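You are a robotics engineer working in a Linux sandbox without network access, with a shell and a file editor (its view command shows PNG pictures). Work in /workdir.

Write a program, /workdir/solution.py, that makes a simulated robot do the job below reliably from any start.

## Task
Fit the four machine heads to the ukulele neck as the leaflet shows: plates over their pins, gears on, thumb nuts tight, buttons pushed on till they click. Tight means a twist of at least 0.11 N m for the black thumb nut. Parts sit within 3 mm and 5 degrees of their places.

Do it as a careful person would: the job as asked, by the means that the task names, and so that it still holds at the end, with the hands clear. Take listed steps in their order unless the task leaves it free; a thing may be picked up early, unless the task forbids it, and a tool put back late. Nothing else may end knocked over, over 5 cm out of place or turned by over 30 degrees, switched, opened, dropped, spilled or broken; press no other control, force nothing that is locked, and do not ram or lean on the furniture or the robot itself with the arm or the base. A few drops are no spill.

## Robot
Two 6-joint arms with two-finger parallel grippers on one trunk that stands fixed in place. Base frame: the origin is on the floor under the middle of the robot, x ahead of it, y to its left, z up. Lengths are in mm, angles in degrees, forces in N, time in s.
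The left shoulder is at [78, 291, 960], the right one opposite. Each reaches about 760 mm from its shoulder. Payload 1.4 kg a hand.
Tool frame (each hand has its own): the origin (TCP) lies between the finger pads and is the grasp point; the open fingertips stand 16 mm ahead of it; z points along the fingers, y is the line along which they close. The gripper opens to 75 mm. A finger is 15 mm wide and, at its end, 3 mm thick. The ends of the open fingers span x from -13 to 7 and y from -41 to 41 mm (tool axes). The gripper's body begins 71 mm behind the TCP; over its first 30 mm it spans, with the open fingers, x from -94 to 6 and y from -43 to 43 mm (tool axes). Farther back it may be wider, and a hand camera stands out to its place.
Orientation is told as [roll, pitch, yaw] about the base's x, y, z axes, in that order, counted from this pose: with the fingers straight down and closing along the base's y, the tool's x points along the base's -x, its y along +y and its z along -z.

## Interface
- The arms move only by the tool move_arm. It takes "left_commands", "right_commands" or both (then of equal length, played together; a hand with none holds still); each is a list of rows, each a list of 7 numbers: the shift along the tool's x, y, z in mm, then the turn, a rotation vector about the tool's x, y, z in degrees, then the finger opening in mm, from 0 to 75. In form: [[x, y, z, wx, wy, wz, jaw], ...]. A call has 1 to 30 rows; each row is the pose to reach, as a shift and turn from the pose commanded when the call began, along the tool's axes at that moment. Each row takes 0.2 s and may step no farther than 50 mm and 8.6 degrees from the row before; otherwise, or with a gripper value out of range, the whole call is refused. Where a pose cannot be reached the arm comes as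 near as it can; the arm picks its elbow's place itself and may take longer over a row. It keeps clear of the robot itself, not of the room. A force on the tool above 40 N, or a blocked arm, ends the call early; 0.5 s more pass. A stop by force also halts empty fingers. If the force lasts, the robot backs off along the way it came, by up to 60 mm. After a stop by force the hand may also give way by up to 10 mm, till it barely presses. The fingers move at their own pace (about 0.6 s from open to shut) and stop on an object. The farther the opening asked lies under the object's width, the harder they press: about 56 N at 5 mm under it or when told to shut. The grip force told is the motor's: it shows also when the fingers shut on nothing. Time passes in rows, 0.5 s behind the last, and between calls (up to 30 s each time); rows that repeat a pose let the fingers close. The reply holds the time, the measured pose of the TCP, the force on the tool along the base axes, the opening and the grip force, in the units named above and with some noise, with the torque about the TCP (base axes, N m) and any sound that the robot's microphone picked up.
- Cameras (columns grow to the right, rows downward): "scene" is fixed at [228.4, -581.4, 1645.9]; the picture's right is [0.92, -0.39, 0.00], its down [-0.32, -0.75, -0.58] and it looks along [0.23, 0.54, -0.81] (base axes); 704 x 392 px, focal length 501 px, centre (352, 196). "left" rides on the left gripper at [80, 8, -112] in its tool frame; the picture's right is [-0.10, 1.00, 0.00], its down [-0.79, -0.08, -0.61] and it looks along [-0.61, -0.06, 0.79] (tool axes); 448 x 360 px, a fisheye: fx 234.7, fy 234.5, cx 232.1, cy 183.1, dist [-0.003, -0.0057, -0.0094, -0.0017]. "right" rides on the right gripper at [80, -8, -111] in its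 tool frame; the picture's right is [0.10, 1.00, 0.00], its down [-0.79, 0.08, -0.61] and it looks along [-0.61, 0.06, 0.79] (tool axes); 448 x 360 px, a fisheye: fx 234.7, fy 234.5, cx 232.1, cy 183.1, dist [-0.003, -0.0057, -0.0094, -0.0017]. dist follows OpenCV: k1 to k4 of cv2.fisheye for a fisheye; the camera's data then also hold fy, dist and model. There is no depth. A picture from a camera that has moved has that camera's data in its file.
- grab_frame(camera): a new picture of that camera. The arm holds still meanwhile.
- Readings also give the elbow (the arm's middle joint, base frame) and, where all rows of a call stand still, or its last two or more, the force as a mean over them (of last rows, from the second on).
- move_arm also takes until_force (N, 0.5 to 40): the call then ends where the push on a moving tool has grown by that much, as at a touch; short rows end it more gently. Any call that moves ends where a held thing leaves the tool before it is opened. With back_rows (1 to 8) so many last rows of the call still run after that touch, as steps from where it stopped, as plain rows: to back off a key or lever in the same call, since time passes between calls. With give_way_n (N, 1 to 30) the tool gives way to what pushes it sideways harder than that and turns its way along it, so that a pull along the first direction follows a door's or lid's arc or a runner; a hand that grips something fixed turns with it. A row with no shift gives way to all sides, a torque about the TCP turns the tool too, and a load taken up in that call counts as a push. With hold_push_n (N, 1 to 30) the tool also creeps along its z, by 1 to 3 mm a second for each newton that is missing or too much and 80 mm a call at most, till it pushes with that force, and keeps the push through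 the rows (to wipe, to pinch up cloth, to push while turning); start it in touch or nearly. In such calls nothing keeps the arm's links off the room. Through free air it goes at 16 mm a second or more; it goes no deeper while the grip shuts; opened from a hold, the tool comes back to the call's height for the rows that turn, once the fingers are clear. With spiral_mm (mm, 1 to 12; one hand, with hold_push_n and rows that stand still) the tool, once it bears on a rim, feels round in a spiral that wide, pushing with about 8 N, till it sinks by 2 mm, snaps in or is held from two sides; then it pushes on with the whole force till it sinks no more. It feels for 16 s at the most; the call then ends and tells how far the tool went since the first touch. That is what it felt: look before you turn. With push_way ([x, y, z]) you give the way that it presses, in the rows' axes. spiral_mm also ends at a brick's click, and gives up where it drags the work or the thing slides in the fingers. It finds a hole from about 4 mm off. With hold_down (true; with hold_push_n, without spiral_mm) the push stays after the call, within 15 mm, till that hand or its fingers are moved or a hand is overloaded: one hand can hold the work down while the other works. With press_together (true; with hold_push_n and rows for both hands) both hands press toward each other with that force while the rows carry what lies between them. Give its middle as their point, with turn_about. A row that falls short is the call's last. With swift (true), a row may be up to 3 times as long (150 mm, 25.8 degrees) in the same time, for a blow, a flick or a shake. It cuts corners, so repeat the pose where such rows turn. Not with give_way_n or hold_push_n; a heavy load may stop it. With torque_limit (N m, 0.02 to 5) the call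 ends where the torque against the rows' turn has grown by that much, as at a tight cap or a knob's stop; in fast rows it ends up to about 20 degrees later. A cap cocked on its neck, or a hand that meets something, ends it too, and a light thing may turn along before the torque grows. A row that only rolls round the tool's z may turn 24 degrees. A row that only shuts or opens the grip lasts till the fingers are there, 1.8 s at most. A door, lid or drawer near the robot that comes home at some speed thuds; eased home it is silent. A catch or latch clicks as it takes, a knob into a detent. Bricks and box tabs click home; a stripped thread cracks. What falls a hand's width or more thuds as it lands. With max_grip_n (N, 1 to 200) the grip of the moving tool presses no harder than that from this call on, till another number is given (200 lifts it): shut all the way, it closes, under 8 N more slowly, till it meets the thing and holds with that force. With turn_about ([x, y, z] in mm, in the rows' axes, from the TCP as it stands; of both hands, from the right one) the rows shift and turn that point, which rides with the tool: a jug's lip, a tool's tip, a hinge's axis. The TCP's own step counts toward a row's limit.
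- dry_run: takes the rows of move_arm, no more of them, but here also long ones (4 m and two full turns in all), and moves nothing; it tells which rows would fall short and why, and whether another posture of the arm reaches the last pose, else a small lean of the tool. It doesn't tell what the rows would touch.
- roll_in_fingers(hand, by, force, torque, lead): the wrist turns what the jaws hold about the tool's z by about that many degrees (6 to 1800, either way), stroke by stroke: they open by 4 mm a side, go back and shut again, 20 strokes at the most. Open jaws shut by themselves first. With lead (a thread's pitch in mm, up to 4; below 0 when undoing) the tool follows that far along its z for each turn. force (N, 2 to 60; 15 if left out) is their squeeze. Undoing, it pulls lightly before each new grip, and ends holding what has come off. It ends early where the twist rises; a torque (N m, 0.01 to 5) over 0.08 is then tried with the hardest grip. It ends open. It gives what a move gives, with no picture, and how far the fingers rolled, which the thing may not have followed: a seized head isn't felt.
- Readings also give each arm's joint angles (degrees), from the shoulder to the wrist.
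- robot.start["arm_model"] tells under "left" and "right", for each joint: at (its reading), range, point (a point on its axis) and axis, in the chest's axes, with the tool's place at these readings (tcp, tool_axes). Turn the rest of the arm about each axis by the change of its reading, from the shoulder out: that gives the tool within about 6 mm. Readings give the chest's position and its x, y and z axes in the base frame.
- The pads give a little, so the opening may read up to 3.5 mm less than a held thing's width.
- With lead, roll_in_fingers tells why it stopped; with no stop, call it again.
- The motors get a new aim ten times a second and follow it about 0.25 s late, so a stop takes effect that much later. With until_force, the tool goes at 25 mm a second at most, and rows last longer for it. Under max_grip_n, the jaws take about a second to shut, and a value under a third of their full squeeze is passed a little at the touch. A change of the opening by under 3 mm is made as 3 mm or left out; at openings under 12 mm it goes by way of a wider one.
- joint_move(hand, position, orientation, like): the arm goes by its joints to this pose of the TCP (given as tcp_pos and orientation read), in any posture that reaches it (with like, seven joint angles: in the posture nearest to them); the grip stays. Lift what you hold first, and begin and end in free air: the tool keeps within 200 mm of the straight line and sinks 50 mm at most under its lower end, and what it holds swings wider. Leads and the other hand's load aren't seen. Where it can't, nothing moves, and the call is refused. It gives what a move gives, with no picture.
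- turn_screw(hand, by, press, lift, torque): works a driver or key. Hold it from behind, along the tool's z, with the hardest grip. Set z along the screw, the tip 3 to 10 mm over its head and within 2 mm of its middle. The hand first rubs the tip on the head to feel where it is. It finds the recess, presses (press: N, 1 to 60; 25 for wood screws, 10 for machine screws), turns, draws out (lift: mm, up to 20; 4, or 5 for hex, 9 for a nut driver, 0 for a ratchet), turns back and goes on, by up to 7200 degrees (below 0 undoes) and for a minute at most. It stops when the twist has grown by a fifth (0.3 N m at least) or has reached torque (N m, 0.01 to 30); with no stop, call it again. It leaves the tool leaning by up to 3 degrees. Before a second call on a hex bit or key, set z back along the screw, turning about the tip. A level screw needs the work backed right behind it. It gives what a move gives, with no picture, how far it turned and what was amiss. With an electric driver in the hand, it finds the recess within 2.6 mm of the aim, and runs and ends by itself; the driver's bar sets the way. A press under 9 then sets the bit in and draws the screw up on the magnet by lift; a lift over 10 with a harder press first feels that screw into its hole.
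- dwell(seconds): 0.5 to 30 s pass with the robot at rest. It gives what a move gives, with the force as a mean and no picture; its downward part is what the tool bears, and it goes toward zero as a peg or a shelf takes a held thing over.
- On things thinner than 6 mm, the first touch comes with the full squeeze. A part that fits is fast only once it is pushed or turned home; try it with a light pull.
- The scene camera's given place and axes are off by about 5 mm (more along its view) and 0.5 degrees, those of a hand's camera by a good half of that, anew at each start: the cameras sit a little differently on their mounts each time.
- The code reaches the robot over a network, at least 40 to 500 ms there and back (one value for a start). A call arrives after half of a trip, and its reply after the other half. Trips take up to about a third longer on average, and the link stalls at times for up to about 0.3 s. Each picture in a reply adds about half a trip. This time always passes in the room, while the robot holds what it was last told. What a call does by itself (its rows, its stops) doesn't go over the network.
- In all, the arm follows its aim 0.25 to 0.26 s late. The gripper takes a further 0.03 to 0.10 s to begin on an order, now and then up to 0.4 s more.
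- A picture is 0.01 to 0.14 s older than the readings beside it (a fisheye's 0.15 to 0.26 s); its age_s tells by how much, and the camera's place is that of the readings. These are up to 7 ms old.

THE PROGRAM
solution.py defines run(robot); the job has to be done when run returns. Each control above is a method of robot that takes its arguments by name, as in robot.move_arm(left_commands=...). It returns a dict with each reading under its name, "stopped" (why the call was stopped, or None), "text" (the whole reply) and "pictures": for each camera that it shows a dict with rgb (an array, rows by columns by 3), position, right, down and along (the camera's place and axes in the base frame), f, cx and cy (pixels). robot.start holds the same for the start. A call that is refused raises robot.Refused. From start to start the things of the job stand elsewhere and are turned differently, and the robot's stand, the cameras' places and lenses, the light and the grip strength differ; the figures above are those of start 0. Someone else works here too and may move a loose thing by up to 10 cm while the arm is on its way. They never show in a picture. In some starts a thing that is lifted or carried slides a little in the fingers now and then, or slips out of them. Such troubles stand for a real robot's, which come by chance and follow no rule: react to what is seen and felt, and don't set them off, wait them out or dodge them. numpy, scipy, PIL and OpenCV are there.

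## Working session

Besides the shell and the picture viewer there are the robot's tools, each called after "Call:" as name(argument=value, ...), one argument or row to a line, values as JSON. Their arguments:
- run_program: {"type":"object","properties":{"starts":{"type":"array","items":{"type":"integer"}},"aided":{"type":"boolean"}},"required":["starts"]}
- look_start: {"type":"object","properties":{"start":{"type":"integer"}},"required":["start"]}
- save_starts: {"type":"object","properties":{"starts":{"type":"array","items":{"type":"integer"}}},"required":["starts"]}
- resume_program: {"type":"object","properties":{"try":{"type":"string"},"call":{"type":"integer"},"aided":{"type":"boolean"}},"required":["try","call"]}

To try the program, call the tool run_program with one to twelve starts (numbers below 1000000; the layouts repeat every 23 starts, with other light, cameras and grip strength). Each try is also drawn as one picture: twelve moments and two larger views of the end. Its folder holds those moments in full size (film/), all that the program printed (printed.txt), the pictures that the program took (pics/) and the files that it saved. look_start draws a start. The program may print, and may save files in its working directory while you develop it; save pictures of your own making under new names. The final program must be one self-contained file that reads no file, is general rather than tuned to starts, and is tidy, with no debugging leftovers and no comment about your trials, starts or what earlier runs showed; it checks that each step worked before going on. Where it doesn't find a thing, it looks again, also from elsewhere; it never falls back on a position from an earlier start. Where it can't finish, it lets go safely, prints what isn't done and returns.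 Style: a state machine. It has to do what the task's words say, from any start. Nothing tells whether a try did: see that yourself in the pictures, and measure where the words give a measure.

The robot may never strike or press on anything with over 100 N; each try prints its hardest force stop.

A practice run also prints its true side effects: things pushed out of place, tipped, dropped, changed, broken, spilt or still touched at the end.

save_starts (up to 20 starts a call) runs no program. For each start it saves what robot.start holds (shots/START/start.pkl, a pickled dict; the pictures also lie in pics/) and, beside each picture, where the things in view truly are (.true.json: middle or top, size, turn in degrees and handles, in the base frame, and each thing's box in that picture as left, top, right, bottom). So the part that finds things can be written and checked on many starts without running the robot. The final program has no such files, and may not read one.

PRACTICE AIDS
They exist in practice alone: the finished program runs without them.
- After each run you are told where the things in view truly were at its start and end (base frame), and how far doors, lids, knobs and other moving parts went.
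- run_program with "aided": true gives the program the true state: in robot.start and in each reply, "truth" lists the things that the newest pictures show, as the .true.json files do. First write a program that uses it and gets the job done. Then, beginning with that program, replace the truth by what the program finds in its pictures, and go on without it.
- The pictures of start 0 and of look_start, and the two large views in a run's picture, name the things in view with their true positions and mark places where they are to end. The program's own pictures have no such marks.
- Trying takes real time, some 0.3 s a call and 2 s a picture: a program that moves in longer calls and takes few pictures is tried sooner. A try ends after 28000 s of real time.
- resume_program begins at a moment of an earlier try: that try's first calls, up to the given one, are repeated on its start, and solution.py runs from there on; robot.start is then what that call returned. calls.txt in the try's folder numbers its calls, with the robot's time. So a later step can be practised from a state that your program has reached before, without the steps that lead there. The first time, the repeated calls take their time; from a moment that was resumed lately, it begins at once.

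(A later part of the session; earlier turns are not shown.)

View /workdir/out/m2.png

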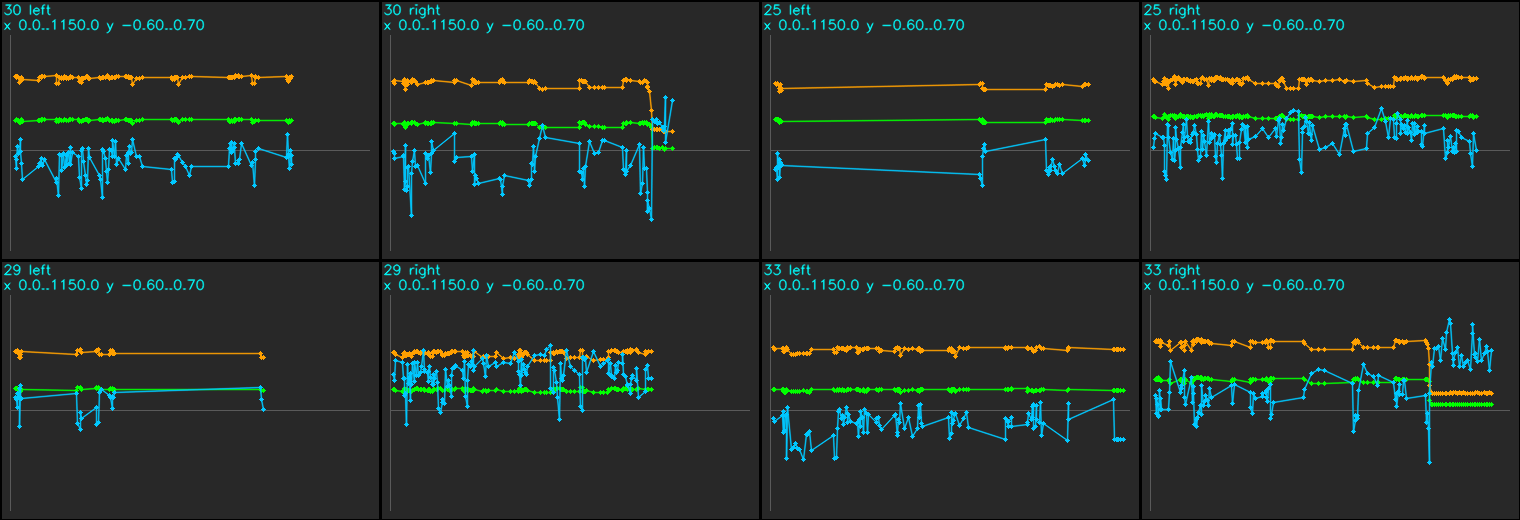

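```bash
cd /workdir && wc -l dev/src/*.py && ls runs | tail -12
```

```text
    18 dev/src/00_head.py
    91 dev/src/10_geometry.py
   152 dev/src/20_shapes.py
    69 dev/src/30_kinematics.py
   175 dev/src/40_estimate.py
   236 dev/src/50_vision.py
   142 dev/src/60_arm.py
   131 dev/src/65_room.py
   197 dev/src/70_shop.py
    89 dev/src/73_parts.py
   154 dev/src/75_survey.py
   153 dev/src/80_grasp.py
   121 dev/src/82_slide.py
   224 dev/src/85_skills.py
    59 dev/src/86_stock.py
   120 dev/src/87_nut.py
   114 dev/src/88_button.py
   313 dev/src/90_machine.py
  2558 total
026_start14
026_start20
026_start21
026_start3
027_start0
027_start13
027_start2
027_start6
028_start25
028_start29
028_start30
028_start33
```

```bash
cd /workdir && cat dev/src/70_shop.py dev/src/73_parts.py
```

```text
class Shop:
    """What is known about the bench and both arms, with the means to look and to move safely."""

    def __init__(self, robot):
        self.robot, self.belief = robot, Filter()
        self.arms = [Arm(robot, self.belief, side) for side in SIDES]
        self.bench_colours = {side: np.array([0.2, 0.44, 4.8]) for side in SIDES}
        self.bench = self.neck = self.leaflet = self.heights = None
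        self.parts, self.survey, self.fitted = [], [], set()
        self.random = np.random.default_rng(0)

    def other(self, arm):
        return self.arms[1 - self.arms.index(arm)]

    def nearest_first(self, place):
        return sorted(self.arms, key=lambda arm: np.linalg.norm(arm.linkage.foot - place))

    def loose(self, kinds, trust=0.4):
        return [part for part in self.parts if part.kind in kinds and part.parent is self.bench and part.trust > trust]

    def part_at(self, place):
        return next((part for part in self.parts if np.linalg.norm(part.middle - place) < 20), None)

    # ---- looking

    def look(self, arm):
        """Take a picture and set the hand's pose right by the neck, if it shows."""
        data = self.robot.grab_frame(camera=arm.side)["pictures"][arm.side]
        picture = Picture(data, self.bench_colours[arm.side])
        self.bench_colours[arm.side] = picture.bench_colour
        view = View(picture, arm)
        view.anchored = self.neck is not None and self.measure(view, self.neck, 0.45, 40)
        return view

    def tracker(self, view, shape, thing=None):
        into = inverse(view.camera)
        screens = [(view.fingers, into @ view.model.pose_at(view.q)), (PLATFORM, into)]
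        screens += [(other.shape, into @ other.pose) for other in [self.neck, self.leaflet] + self.parts
                    if other is not None and other is not thing]
        return Tracker(view.picture, shape, screens)

    def measure(self, view, thing, support=0.5, count=12, slack=None, shape=None):
        """Correct the estimates by a thing's outline. False if the picture doesn't bear it out.

        The slack tells how far the thing may have shifted since it was last seen."""
        shape = shape or (LYING_SHAPES if thing.parent is self.bench else LIFTED_SHAPES).get(thing.kind, thing.shape)
        return self.take_in(self.tracker(view, shape, thing), thing, support, count, slack,
                            lambda x: inverse(view.cameras(x)) @ thing.poses(x))

    def shows(self, view, thing):
        """Whether enough of a thing's outline should be in a view."""
        return len(self.tracker(view, thing.shape, thing).outline(inverse(view.camera) @ thing.pose)[0]) >= 25

    def measure_fingers(self, view):
        return self.take_in(Tracker(view.picture, view.fingers, []), None, 0.6, 40, None,
                            lambda x: inverse(view.cameras(x)) @ view.model.true_poses(x, view.q))

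    def take_in(self, tracker, thing, support, count, slack, function):
        expected, slope = self.belief.linearise(function)
        cov = slope @ self.belief.cov @ slope.T
        sighting, shifted = tracker.find(expected, cov), False
        if slack is not None:
            wide = cov + np.diag(np.square(slack))
            other = tracker.find(expected, wide)
            shifted = other.support > sighting.support + 0.12 or (
                other.support > sighting.support - 0.03 and other.misfit(expected, wide) + 8 < other.misfit(expected, cov))
            if shifted:
                sighting, cov = other, wide
        off = twist_of(inverse(expected) @ sighting.pose)
        surprise = np.sqrt(off @ np.linalg.solve(cov + 1e-3 * np.eye(6), off))
        good = sighting.support >= support and sighting.count >= count and surprise < 7
        trace("sight", (thing.kind if thing else "fingers") + "*" * bool(shifted), tracker, sighting, off, cov, surprise, good)  # dev
        if good:
            if shifted:
                self.belief.loosen(thing, slack)
            self.belief.update(function, sighting.pose, sighting.information, sighting.pull)
        return good

    def note_touch(self, thing, point, base, level):
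        """A point of a hand or of what it holds rests at a level of the bench's or the neck's frame."""
        def place(x):
            return frame(carry(inverse(base.poses(x)) @ thing.poses(x), point))

        seen = place(self.belief.mean)
        trace("touch", seen[2, 3] - level)  # dev
        seen[2, 3] = level
        self.belief.update(place, seen, np.diag([0, 0, 1 / 0.4 ** 2, 0, 0, 0]), np.zeros(6))

    # ---- keeping clear

    def distances(self, points):
        """From points to the nearest obstacle but the arms, the bench's top, the neck and the loose parts."""
        found = [box_distance(points, PLATFORM.corners.min(0), PLATFORM.corners.max(0)) - 8]
        if self.leaflet is not None:
            local = carry(inverse(self.leaflet.pose @ spin(1, 30)), points)
            found.append(box_distance(local, (0, -210, -100), (150, 210, 297)))
        if self.heights is not None:
            found.append(self.heights.distance(points))
        return np.min(found, axis=0)

    def beside_neck(self, points):
        """How far points lie beside the neck and its cradle, seen from above."""
        local = carry(inverse(self.neck.pose), points)[..., :2]
        head = (local @ HEADSTOCK_SIDES[:, :2].T + HEADSTOCK_SIDES[:, 2]).max(-1)
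        return np.minimum(head, box_distance(local, (-30, -400), (30, 90)))

    def from_neck(self, points, finished=False):
        """From points to the bench, the neck and its posts, and to the shafts and buttons that it has or will have."""
        local, beside = carry(inverse(self.neck.pose), points), self.beside_neck(points)
        over = local[..., 2] - 4 * (local[..., 1] < -100)
        found = [np.hypot(np.maximum(beside, 0), np.maximum(over, 0)) + np.minimum(np.maximum(beside, over), 0),
                 box_distance(local, (-36, -45, 0), (36, 45, 21)), local[..., 2] + NECK_HEIGHT]
        for seat in range(len(SEATS)):
            on_shaft = carry(inverse(SEATS[seat]), local) - (0, SHAFT_Y, SHAFT_Z)
            for kind, corners in (("plate", [(SHAFT_END, -6, -6), (0, 6, 6)]), ("button", [(-57, -14, -5), (-30, 14, 5)])):
                if finished or (kind, seat) in self.fitted:
                    found.append(box_distance(on_shaft, *corners))
        return np.min(found, axis=0)

    def clearance(self, arm, q, gap, skip=None, working=False, finished=False):
        """The least room round the hand in each posture. At work, the fingers' ends may touch down."""
        balls = hand_balls(gap)
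        if arm.held is not None and not working:
            load = carry(arm.held.seen_from(arm.model), box(*zip(arm.held.shape.corners.min(0), arm.held.shape.corners.max(0))))
            balls = np.vstack([balls, np.c_[load, np.zeros(8)]])
        points = carry(arm.model.pose_at(q), balls[:, :3])
        room = self.distances(points)
        if not working:
            other = self.other(arm)
            elbow, wrist, tool = other.linkage.links(other.model.q)
            for ball in (*np.linspace(elbow[:3, 3], wrist[:3, 3], 4), *carry(tool, [(-44, 0, -150), (-44, 0, -50), (60, 0, -115)])):
                room = np.minimum(room, np.linalg.norm(points - ball, axis=-1) - 85)
        shoulder = carry(frame(arm.linkage.foot) @ spin(2, q[..., 0]), (arm.linkage.offset, 0, 0))
        elbow, wrist = (link[..., :3, 3] for link in arm.linkage.links(q)[:2])
        for share, radius in ((-0.1, 75), (0.25, 55), (0.5, 50)):
            room = np.minimum(room, np.linalg.norm(points - (shoulder + share * (elbow - shoulder))[..., None, :], axis=-1) - radius)
        if self.neck is not None:
            below = self.from_neck(points, finished)
            if working:
                ends = points[..., :8, :]
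                below[..., :8] = np.where(ends[..., 2] > self.neck.pose[2, 3] - 5, 99, self.beside_neck(ends))
            room = np.minimum(room, below)
        for part in self.parts:
            if part is not skip and part is not arm.held and part.parent is self.bench:
                local = carry(inverse(part.pose), points)
                room = np.minimum(room, box_distance(local, part.shape.corners.min(0), part.shape.corners.max(0)))
        forearm = self.distances(np.stack([wrist, (3 * wrist + elbow) / 4], -2)) - 42
        return np.minimum((room - balls[:, 3]).min(-1), forearm.min(-1))

    def travel(self, arm, goal, jaw=None, settle=True):
        """Go to a true pose of the hand, rising and drawing in as far as the way needs."""
        if self.clearance(arm, arm.model.q, arm.gap) < 2:
            arm.lift(25)
        start, end = arm.aimed_joints, arm.model.joints_for(arm.within_reach(goal))
        gap = max(arm.gap, jaw or 0)
        need = min(22.0, self.clearance(arm, np.array([start, end]), gap).min() - 1.5)
        routes = []
        for rise, draw in itertools.product((0, 30, 60, 100, 150, 220), (0, 40, 100)):
            top = min(arm.pose[2, 3], goal[2, 3]) + rise
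            vias = [self.drawn_in(arm, q, top, draw) for q in (start, end)]
            stops = [start, *vias, end]
            route = np.concatenate([np.linspace(a, b, count) for a, b, count in zip(stops, stops[1:], (5, 24, 5))])
            if arm.linkage.spare(route).min() > min(3, arm.linkage.spare(np.array([start, end])).min() - 0.1):
                room = self.clearance(arm, route, gap)
                short = max(need - room.min(), 0) + max(22 - room[9:-9].min(), 0) * ramp(np.abs(end - start).max(), 5, 12)
                routes.append((30 * short + rise + draw, stops[1:]))
                if short == 0 and draw == 0:
                    break
        if not routes:
            raise Trouble("no way leads there")
        arm.move(min(routes, key=lambda route: route[0])[1], jaw, settle)

    @staticmethod
    def drawn_in(arm, q, top, draw):
        pose = arm.linkage.pose(q)
        pose[:2, 3] -= draw * unit(pose[:2, 3] - arm.linkage.foot[:2])
        pose[2, 3] += max(top - arm.model.pose_at(q)[2, 3], 0)
        return arm.linkage.joints(pose)

    def park(self, arm):
        swing = 12 * np.sign(arm.linkage.foot[1])
        goal = lookout(arm, swing, 240, 50, 0)
        if np.linalg.norm(arm.pose[:3, 3] - goal[:3, 3]) > 30:
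            self.travel(arm, goal, settle=False)


def hand_pose(place, heading, tilt, point=TIP):
    """The hand with a point of it at a place, the fingers leaning toward a heading and closing level."""
    return frame(place) @ spin(2, heading) @ spin(1, 180 - np.asarray(tilt, float)) @ frame(-np.asarray(point))


def lookout(arm, swing, out, up, tilt, turn=0):
    """A pose told from the arm's own shoulder."""
    place = carry(frame(arm.linkage.foot) @ spin(2, swing) @ frame(np.stack(np.broadcast_arrays(out, 0, up), -1)), (0, 0, 0))
    return hand_pose(place, np.add(swing, turn), tilt, (0, 0, 0))


# ------------------------------------------------------------------------------- finding parts

@dataclass
class Find:
    """A part that the pictures show on the bench."""
    kind: str
    pose: np.ndarray
    support: float
    snugness: float = 0.0

    @property
    def middle(self):
        return carry(self.pose, SHAPES[self.kind].middle)


# For each kind: the radius that it fills on the bench and the ring round it that it leaves free.
BLOBS = {"plate": (14, 30, 36), "gear": (9, 16, 21), "nut": (7, 14, 19), "button": (10, 18, 23)}


def blobs(shop, views, kind, centre, reach):
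    """Places on the bench where the views have a patch of this kind's colour and size, best first."""
    steps = span(reach + 40, 2.0)
    cells = grid(centre[0] + steps, centre[1] + steps, [shop.bench.pose[2, 3] + (2 if kind == "plate" else 5)])
    total, count = np.zeros((2, len(cells)), np.float32)
    for view in views:
        near = np.flatnonzero(np.linalg.norm(cells - view.camera[:3, 3], axis=1) < 600)
        colour, shown = view.colours(cells[near])
        weight = shown * unscreened(shop, view.camera[:3, 3], cells[near]) * (300 / np.linalg.norm(cells[near] - view.camera[:3, 3], axis=1)) ** 4
        if kind == "plate":
            total[near] += weight * (1 - likeness("bench", colour)) * ramp(colour[:, 1], 0.08, -0.02)
        else:
            total[near] += weight * likeness(SHAPES[kind].solids[0].material, colour)
        count[near] += weight
    share = (total / (count + 0.01)).reshape(len(steps), -1)
    inner, low, high = BLOBS[kind]
    radii = np.linalg.norm(grid(span(high, 2.0), span(high, 2.0)), axis=1).reshape(len(span(high, 2.0)), -1)
    disc, ring = radii <= inner, (radii >= low) & (radii <= high)
    merit = cv2.filter2D(share, -1, (disc / disc.sum() - ring / ring.sum()).astype(np.float32))
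    peaks = np.flatnonzero((merit > 0.4) & (merit == cv2.dilate(merit, np.ones((inner + 1, inner + 1), np.uint8))))
    places = cells[peaks]
    behind_leaflet = box_distance(carry(inverse(shop.leaflet.pose), places)[:, :2], (0, -210), (999, 210)) < 0
    on_bench = shop.heights.at(shop.heights.spread(~shop.heights.top), places) < 25
    peaks = peaks[(np.abs(places[:, :2] - centre[:2]).max(1) <= reach) & (shop.beside_neck(places) > 2) & on_bench & ~behind_leaflet]
    return cells[peaks[np.argsort(-merit.ravel()[peaks])][:14]]


def identify(shop, views, kind, place, shape=None):
    """Fit a kind's shape with its origin near a place, in the nearest views that show it."""
    shape, known = shape or SHAPES[kind], shop.part_at(place)
    views = [view for view in views if view.colours(place[None])[1][0] and unscreened(shop, view.camera[:3, 3], place[None])[0]]
    views = sorted(views, key=lambda view: np.linalg.norm(view.camera[:3, 3] - place))[:4]
    trackers = [(shop.tracker(view, shape, known), inverse(view.camera)) for view in views]
    shifts = np.pad(grid(span(5, 1.7), span(5, 1.7)), ((0, 0), (0, 4)))
    trials = []
    for yaw in range(0, 360, 10) if kind in ("plate", "button") else [0]:
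        pose = flat(*place[:2], shop.bench.pose[2, 3], yaw)
        merit = sum((tracker.scores(into @ pose, shifts, 2.0) for tracker, into in trackers[:2]), np.zeros(len(shifts)))
        trials.append((merit.max(), pose @ twisted(shifts[merit.argmax()])))
    finds = []
    for _, pose in sorted(trials, key=lambda trial: -trial[0])[:5]:
        cov = np.diag(np.square([2.5, 2.5, 0.5, 0.1, 0.1, 8 if len(trials) > 1 else 0]))
        sightings = [(tracker.fit(into @ pose, into @ pose, cov, (3, 2, 1.5)), into) for tracker, into in trackers]
        sightings = [(sighting, inverse(into) @ sighting.pose) for sighting, into in sightings if sighting.count >= 12]
        if sightings:
            weights = np.array([sighting.count for sighting, _ in sightings]) ** 2
            twist = np.average([twist_of(inverse(pose) @ seen) for _, seen in sightings], axis=0, weights=weights)
            marks = np.average([(sighting.support, sighting.snugness) for sighting, _ in sightings], axis=0, weights=weights)
            finds.append(Find(kind, pose @ twisted(twist * (1, 1, 0, 0, 0, 1)), *marks))
    return max(finds, key=lambda find: find.snugness, default=Find(kind, flat(*place), 0.0))


def appraise(shop, views, kind, place):
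    """Like identify, but what a taller cap fits better is no thumb nut."""
    find = identify(shop, views, kind, place)
    if kind == "nut" and identify(shop, views, kind, place, TALL_CAP).snugness > find.snugness:
        find.support *= 0.33
    return find


def detect(shop, views, kinds, centre, reach):
    """The parts that the views show round a place, the surest first, no two in one spot."""
    finds = [appraise(shop, views, kind, place) for kind in kinds for place in blobs(shop, views, kind, centre, reach)]
    kept = []
    for find in sorted(finds, key=lambda find: -find.support):
        if find.support > 0.3 and all(np.linalg.norm(find.middle - other.middle) > 22 for other in kept):
            kept.append(find)
    return kept
```

```bash
cd /workdir && cat dev/src/00_head.py dev/src/10_geometry.py dev/src/20_shapes.py
```

```text
"""Fit four machine heads to a ukulele neck: plates, gears, thumb nuts, buttons.

The hand cameras measure the outlines of the neck and the parts. One Kalman filter turns these
measurements into the places of the things and the errors of both arms. A state machine then takes
one part after the other through finding, picking, bringing, fitting and checking.

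Lengths are in mm, angles in degrees, forces in N. Poses are 4 x 4 matrices.
"""
import functools
import itertools
from dataclasses import dataclass

import cv2
import numpy as np
from scipy.spatial import ConvexHull
from scipy.spatial.transform import Rotation

SIDES = ("left", "right")


# ------------------------------------------------------------------------------------ geometry

def frame(shift=(0, 0, 0), turn=(0, 0, 0)):
    """Poses from shifts and rotation vectors."""
    shift, turn = np.broadcast_arrays(np.asarray(shift, float), np.asarray(turn, float))
    pose = np.zeros(shift.shape[:-1] + (4, 4))
    matrices = Rotation.from_rotvec(np.radians(turn).reshape(-1, 3)).as_matrix()
    pose[..., :3, :3] = matrices.reshape(shift.shape + (3,))
    pose[..., :3, 3] = shift
    pose[..., 3, 3] = 1
    return pose


def spin(axis, angle):
    """Turns about the x, y or z axis (0, 1, 2)."""
    angle = np.radians(angle)
    pose = np.zeros(np.shape(angle) + (4, 4)) + np.eye(4)
    i, j = (axis + 1) % 3, (axis + 2) % 3
    pose[..., i, i] = pose[..., j, j] = np.cos(angle)
    pose[..., j, i], pose[..., i, j] = np.sin(angle), -np.sin(angle)
    return pose


def twisted(twist):
    return frame(twist[..., :3], twist[..., 3:])


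def twist_of(pose):
    turn = Rotation.from_matrix(pose[..., :3, :3].reshape(-1, 3, 3)).as_rotvec(degrees=True)
    return np.concatenate([pose[..., :3, 3], turn.reshape(pose.shape[:-2] + (3,))], -1)


def inverse(pose):
    return np.linalg.inv(pose)


def carry(pose, points):
    """Points of a frame, told in the frame around it."""
    points = np.asarray(points, float)
    if points.ndim == 1:
        return pose[..., :3, :3] @ points + pose[..., :3, 3]
    return points @ np.swapaxes(pose[..., :3, :3], -1, -2) + pose[..., None, :3, 3]


def flat(x, y, z=0.0, yaw=0.0):
    return frame((x, y, z), (0, 0, yaw))


def yaw_of(pose):
    return np.degrees(np.arctan2(pose[..., 1, 0] - pose[..., 0, 1], pose[..., 0, 0] + pose[..., 1, 1]))


def lean_of(pose):
    return np.degrees(np.arccos(np.clip(pose[..., 2, 2], -1, 1)))


def bearing(way):
    return np.degrees(np.arctan2(way[..., 1], way[..., 0]))


def raised(pose, height):
    return frame((0, 0, height)) @ pose


def leaned(pose, point, ahead, behind, angle):
    """The pose turned about a point of it, so that what lies one way from there lags in going ahead."""
    pivot = frame(carry(pose, point))
    return pivot @ frame(turn=np.multiply.outer(angle, unit(np.cross(ahead, behind)))) @ inverse(pivot) @ pose


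def wrap(angle):
    return (angle + 180) % 360 - 180


def unit(vectors):
    return vectors / (np.linalg.norm(vectors, axis=-1, keepdims=True) + 1e-12)


def ramp(value, low, high):
    return np.clip((value - low) / (high - low), 0, 1)


def grid(*axes):
    return np.stack(np.meshgrid(*axes, indexing="ij"), -1).reshape(-1, len(axes)).astype(float)


def span(reach, step):
    count = int(np.ceil(reach / step))
    return np.arange(-count, count + 1) * step


# -------------------------------------------------------------------------------------- shapes

class Solid:
    """A convex lump. Its material says what its outline looks like; None only hides things."""

    def __init__(self, corners, material):
        hull = ConvexHull(corners)
        self.corners, self.material, self.planes = corners, material, hull.equations
        self.middle = corners.mean(0)
        face, k = np.nonzero(hull.neighbors > np.arange(len(hull.simplices))[:, None])
        self.faces = face, hull.neighbors[face, k]
        self.starts = corners[hull.simplices[face, (k + 1) % 3]]
        self.runs = corners[hull.simplices[face, (k + 2) % 3]] - self.starts

    def outline(self, eye, step):
        """Points on the outline as the eye sees it, and their outward normals."""
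        facing = self.planes @ np.append(eye, 1) > 0
        rim = facing[self.faces[0]] != facing[self.faces[1]]
        starts, runs = self.starts[rim], self.runs[rim]
        lengths = np.linalg.norm(runs, axis=1)
        ends = np.cumsum(lengths)
        along = np.arange(step / 2, lengths.sum(), step)
        edge = np.searchsorted(ends, along)
        points = starts[edge] + runs[edge] * (1 - (ends[edge] - along) / lengths[edge])[:, None]
        normals = unit(np.cross(runs[edge], points - eye))
        return points, normals * np.sign(((points - self.middle) * normals).sum(1))[:, None]

    def entry(self, eye, points, margin=0.0):
        """Where the rays to the points enter, as a share of the way; infinite if they miss."""
        rates = (points - eye) @ self.planes[:, :3].T
        shares = (margin - self.planes @ np.append(eye, 1)) / np.where(rates == 0, 1e-9, rates)
        first = np.where(rates < 0, shares, -9).max(1)
        last = np.where(rates >= 0, shares, 9).min(1)
        return np.where((first < last) & (last > 0), first, np.inf)


class Shape:
    """Solids, with round holes (x, y, radius) through the first, and bulk that has no clear edges."""

    def __init__(self, solids, holes=(), bulk=()):
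        self.solids, self.holes, self.body = solids, holes, [*solids, *bulk]
        self.corners = np.vstack([solid.corners for solid in self.body])
        self.middle = (self.corners.min(0) + self.corners.max(0)) / 2
        self.radius = np.linalg.norm(self.corners - self.middle, axis=1).max()

    def outline(self, eye, step):
        pieces = [(solid, *solid.outline(eye, step)) for solid in self.solids if solid.material]
        for x, y, radius in self.holes:
            ring, levels = circle(1, int(7 * radius / step) + 4), self.solids[0].corners[:, 2]
            rim = np.where(ring @ (eye[:2] - (x, y)) < 0, levels.min(), levels.max())
            pieces.append((self.solids[0], np.c_[(x, y) + radius * ring, rim], np.c_[-ring, np.zeros(len(ring))]))
        kept = []
        for solid, points, normals in pieces:
            clear = np.ones(len(points), bool)
            for other in self.solids:
                if other is not solid:
                    limit = np.inf if other.material in (solid.material, None) else 1
                    clear &= other.entry(eye, points + 0.6 * normals, 0.45) >= limit
            kept.append((points[clear], normals[clear], np.full(clear.sum(), solid.material, "U8")))
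        return [np.concatenate(column) for column in zip(*kept)]

    def hides(self, eye, points, margin):
        rays = unit(points - eye)
        near = np.linalg.norm(np.cross(rays, self.middle - eye), axis=1) < self.radius + margin
        hidden = np.zeros(len(points), bool)
        if near.any():
            for solid in self.body:
                hidden[near] |= solid.entry(eye, points[near], margin) < 1
        return hidden


def circle(radius, count=24):
    angles = np.arange(count) * 2 * np.pi / count
    return radius * np.c_[np.cos(angles), np.sin(angles)]


def prism(outline, low, high):
    return np.vstack([np.c_[outline, np.full(len(outline), z)] for z in (low, high)])


def box(xs, ys, zs):
    return grid(xs, ys, zs)


def lathe(profile, x=0.0, y=0.0):
    return np.vstack([np.c_[circle(radius) + (x, y), np.full(24, z)] for radius, z in profile])


def rod(radius, x0, x1, y, z):
    return lathe([(radius, x0), (radius, x1)], y, z)[:, [2, 0, 1]]


def mirrored(half):
    return np.array(half + [(x, -y) for x, y in half], float)


# The neck's frame lies on the headstock between the posts, with y toward the head's end. A part's
# frame lies on its underside. The seats are the plates' frames on the neck, in the leaflet's order.
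NECK_HEIGHT = 49.8
SEATS = [flat(-23, 34), flat(-23, -34), flat(23, 34, 0, 180), flat(23, -34, 0, 180)]
TIP = np.array([1.2, 0, 16.3])
TOES = np.array([[6.7, 0, 17.6], [-4, 0, 17.6]])
SHUT_TOES = np.array([(x, y, 17.6) for x in (6.7, -4) for y in (-2.5, 2.5)])
POST_HEIGHT = 17.8
SHOULDER = 10.1
PIN_Y = 15.7
PLATE_THICKNESS = 2.0
SHAFT_Y, SHAFT_Z, SHAFT_END = -16.8, 6.4, -39.5
HEADSTOCK = mirrored([(90, 0), (80.5, 42.5), (76, 46.5), (-61.5, 43.6), (-93.5, 22.6), (-110, 21)])[:, ::-1]
HEADSTOCK_SIDES = ConvexHull(HEADSTOCK[HEADSTOCK[:, 1] > -100]).equations
BUTTON = mirrored([(13.5, 6.1), (1.8, 13.4), (-1, 13.5), (-8, 12.4), (-11.2, 10.3), (-13, 7), (-13.5, 3)])

NECK = Shape(
    [Solid(prism(HEADSTOCK[HEADSTOCK[:, 1] > -100], -15.7, -1.2), "wood"),
     Solid(box((-23, 23), (-380, -92), (-23, 1)), None)]
    + [Solid(lathe([(3, 10.1), (3, 16.3), (2.2, POST_HEIGHT)], *seat[:2, 3]), "post") for seat in SEATS])
SHEET = carry(spin(1, 30), box((0, 3), (-210, 210), (0, 297)))
LEAFLET = Shape([Solid(SHEET, "paper")], bulk=[Solid(np.vstack([SHEET, box([190], (-210, 210), (0, 3))]), None)])
PLATFORM = Shape([Solid(box((-65, 165), (-412, 412), (850, 897)), None)])
SHAFT = Shape([Solid(rod(2.3, SHAFT_END, -15.7, SHAFT_Y, SHAFT_Z), "steel"),
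               Solid(box((-15.7, -12.7), (-21.6, -12), (0, 12.3)), None)])
SHAPES = {
    "plate": Shape(
        [Solid(box((-15.7, 15.7), (-22.7, 20.8), (0, PLATE_THICKNESS)), "steel"),
         Solid(box((-15.7, -12.7), (-21.6, -12), (0, 12.3)), "steel"),
         Solid(box((12.7, 15.7), (-21.6, -12), (0, 12.3)), "steel"),
         Solid(rod(4, -12.7, 12.7, SHAFT_Y, SHAFT_Z), "steel"),
         Solid(rod(2.3, SHAFT_END, -15.7, SHAFT_Y, SHAFT_Z), "steel")],
        [(0, 0, 4.8), (0, PIN_Y, 2)]),
    "gear": Shape([Solid(lathe([(12.2, 0), (12.2, 8)]), "brass")]),
    "nut": Shape([Solid(lathe([(9.1, 0), (9.1, 10)]), "black")]),
    "button": Shape([Solid(prism(BUTTON, 8.7, 8.9), "ivory")], bulk=[Solid(prism(BUTTON, 0, 8.9), None)]),
}
# Flanks mirror what is round them. Close up, a gear is told by its top, and a lifted button by its silhouette.
LYING_SHAPES = {"gear": Shape([Solid(lathe([(12, 7.9), (12, 8)]), "face")], [(0, 0, 4.2)])}
LIFTED_SHAPES = {**LYING_SHAPES, "button": Shape([Solid(prism(BUTTON, 0, 8.9), "gloss")])}
TALL_CAP = Shape([Solid(lathe([(9.1, 0), (9.1, 17)]), "black")])


@functools.cache
def finger_shape(gap):
    """Both fingers in the tool's frame, from sections of (z, back x, thickness)."""
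    pieces = [([(16.3, -4, 3), (7, -13.5, 4.5), (-10, -25.4, 7.35)], "finger"),
              ([(-10, -25.4, 7.35), (-35, -62, 17)], None), ([(-35, -62, 17), (-55, -94, 24), (-75, -94, 30)], None)]
    solids = []
    for way, (sections, material) in itertools.product((-1, 1), pieces):
        corners = [(x, way * (gap / 2 + y), z) for z, back, thickness in sections
                   for x, y in ((6.7, 0), (6.7, thickness), (back, 0), (back, thickness / 2))]
        solids.append(Solid(np.array(corners), material))
    return Shape(solids)
```

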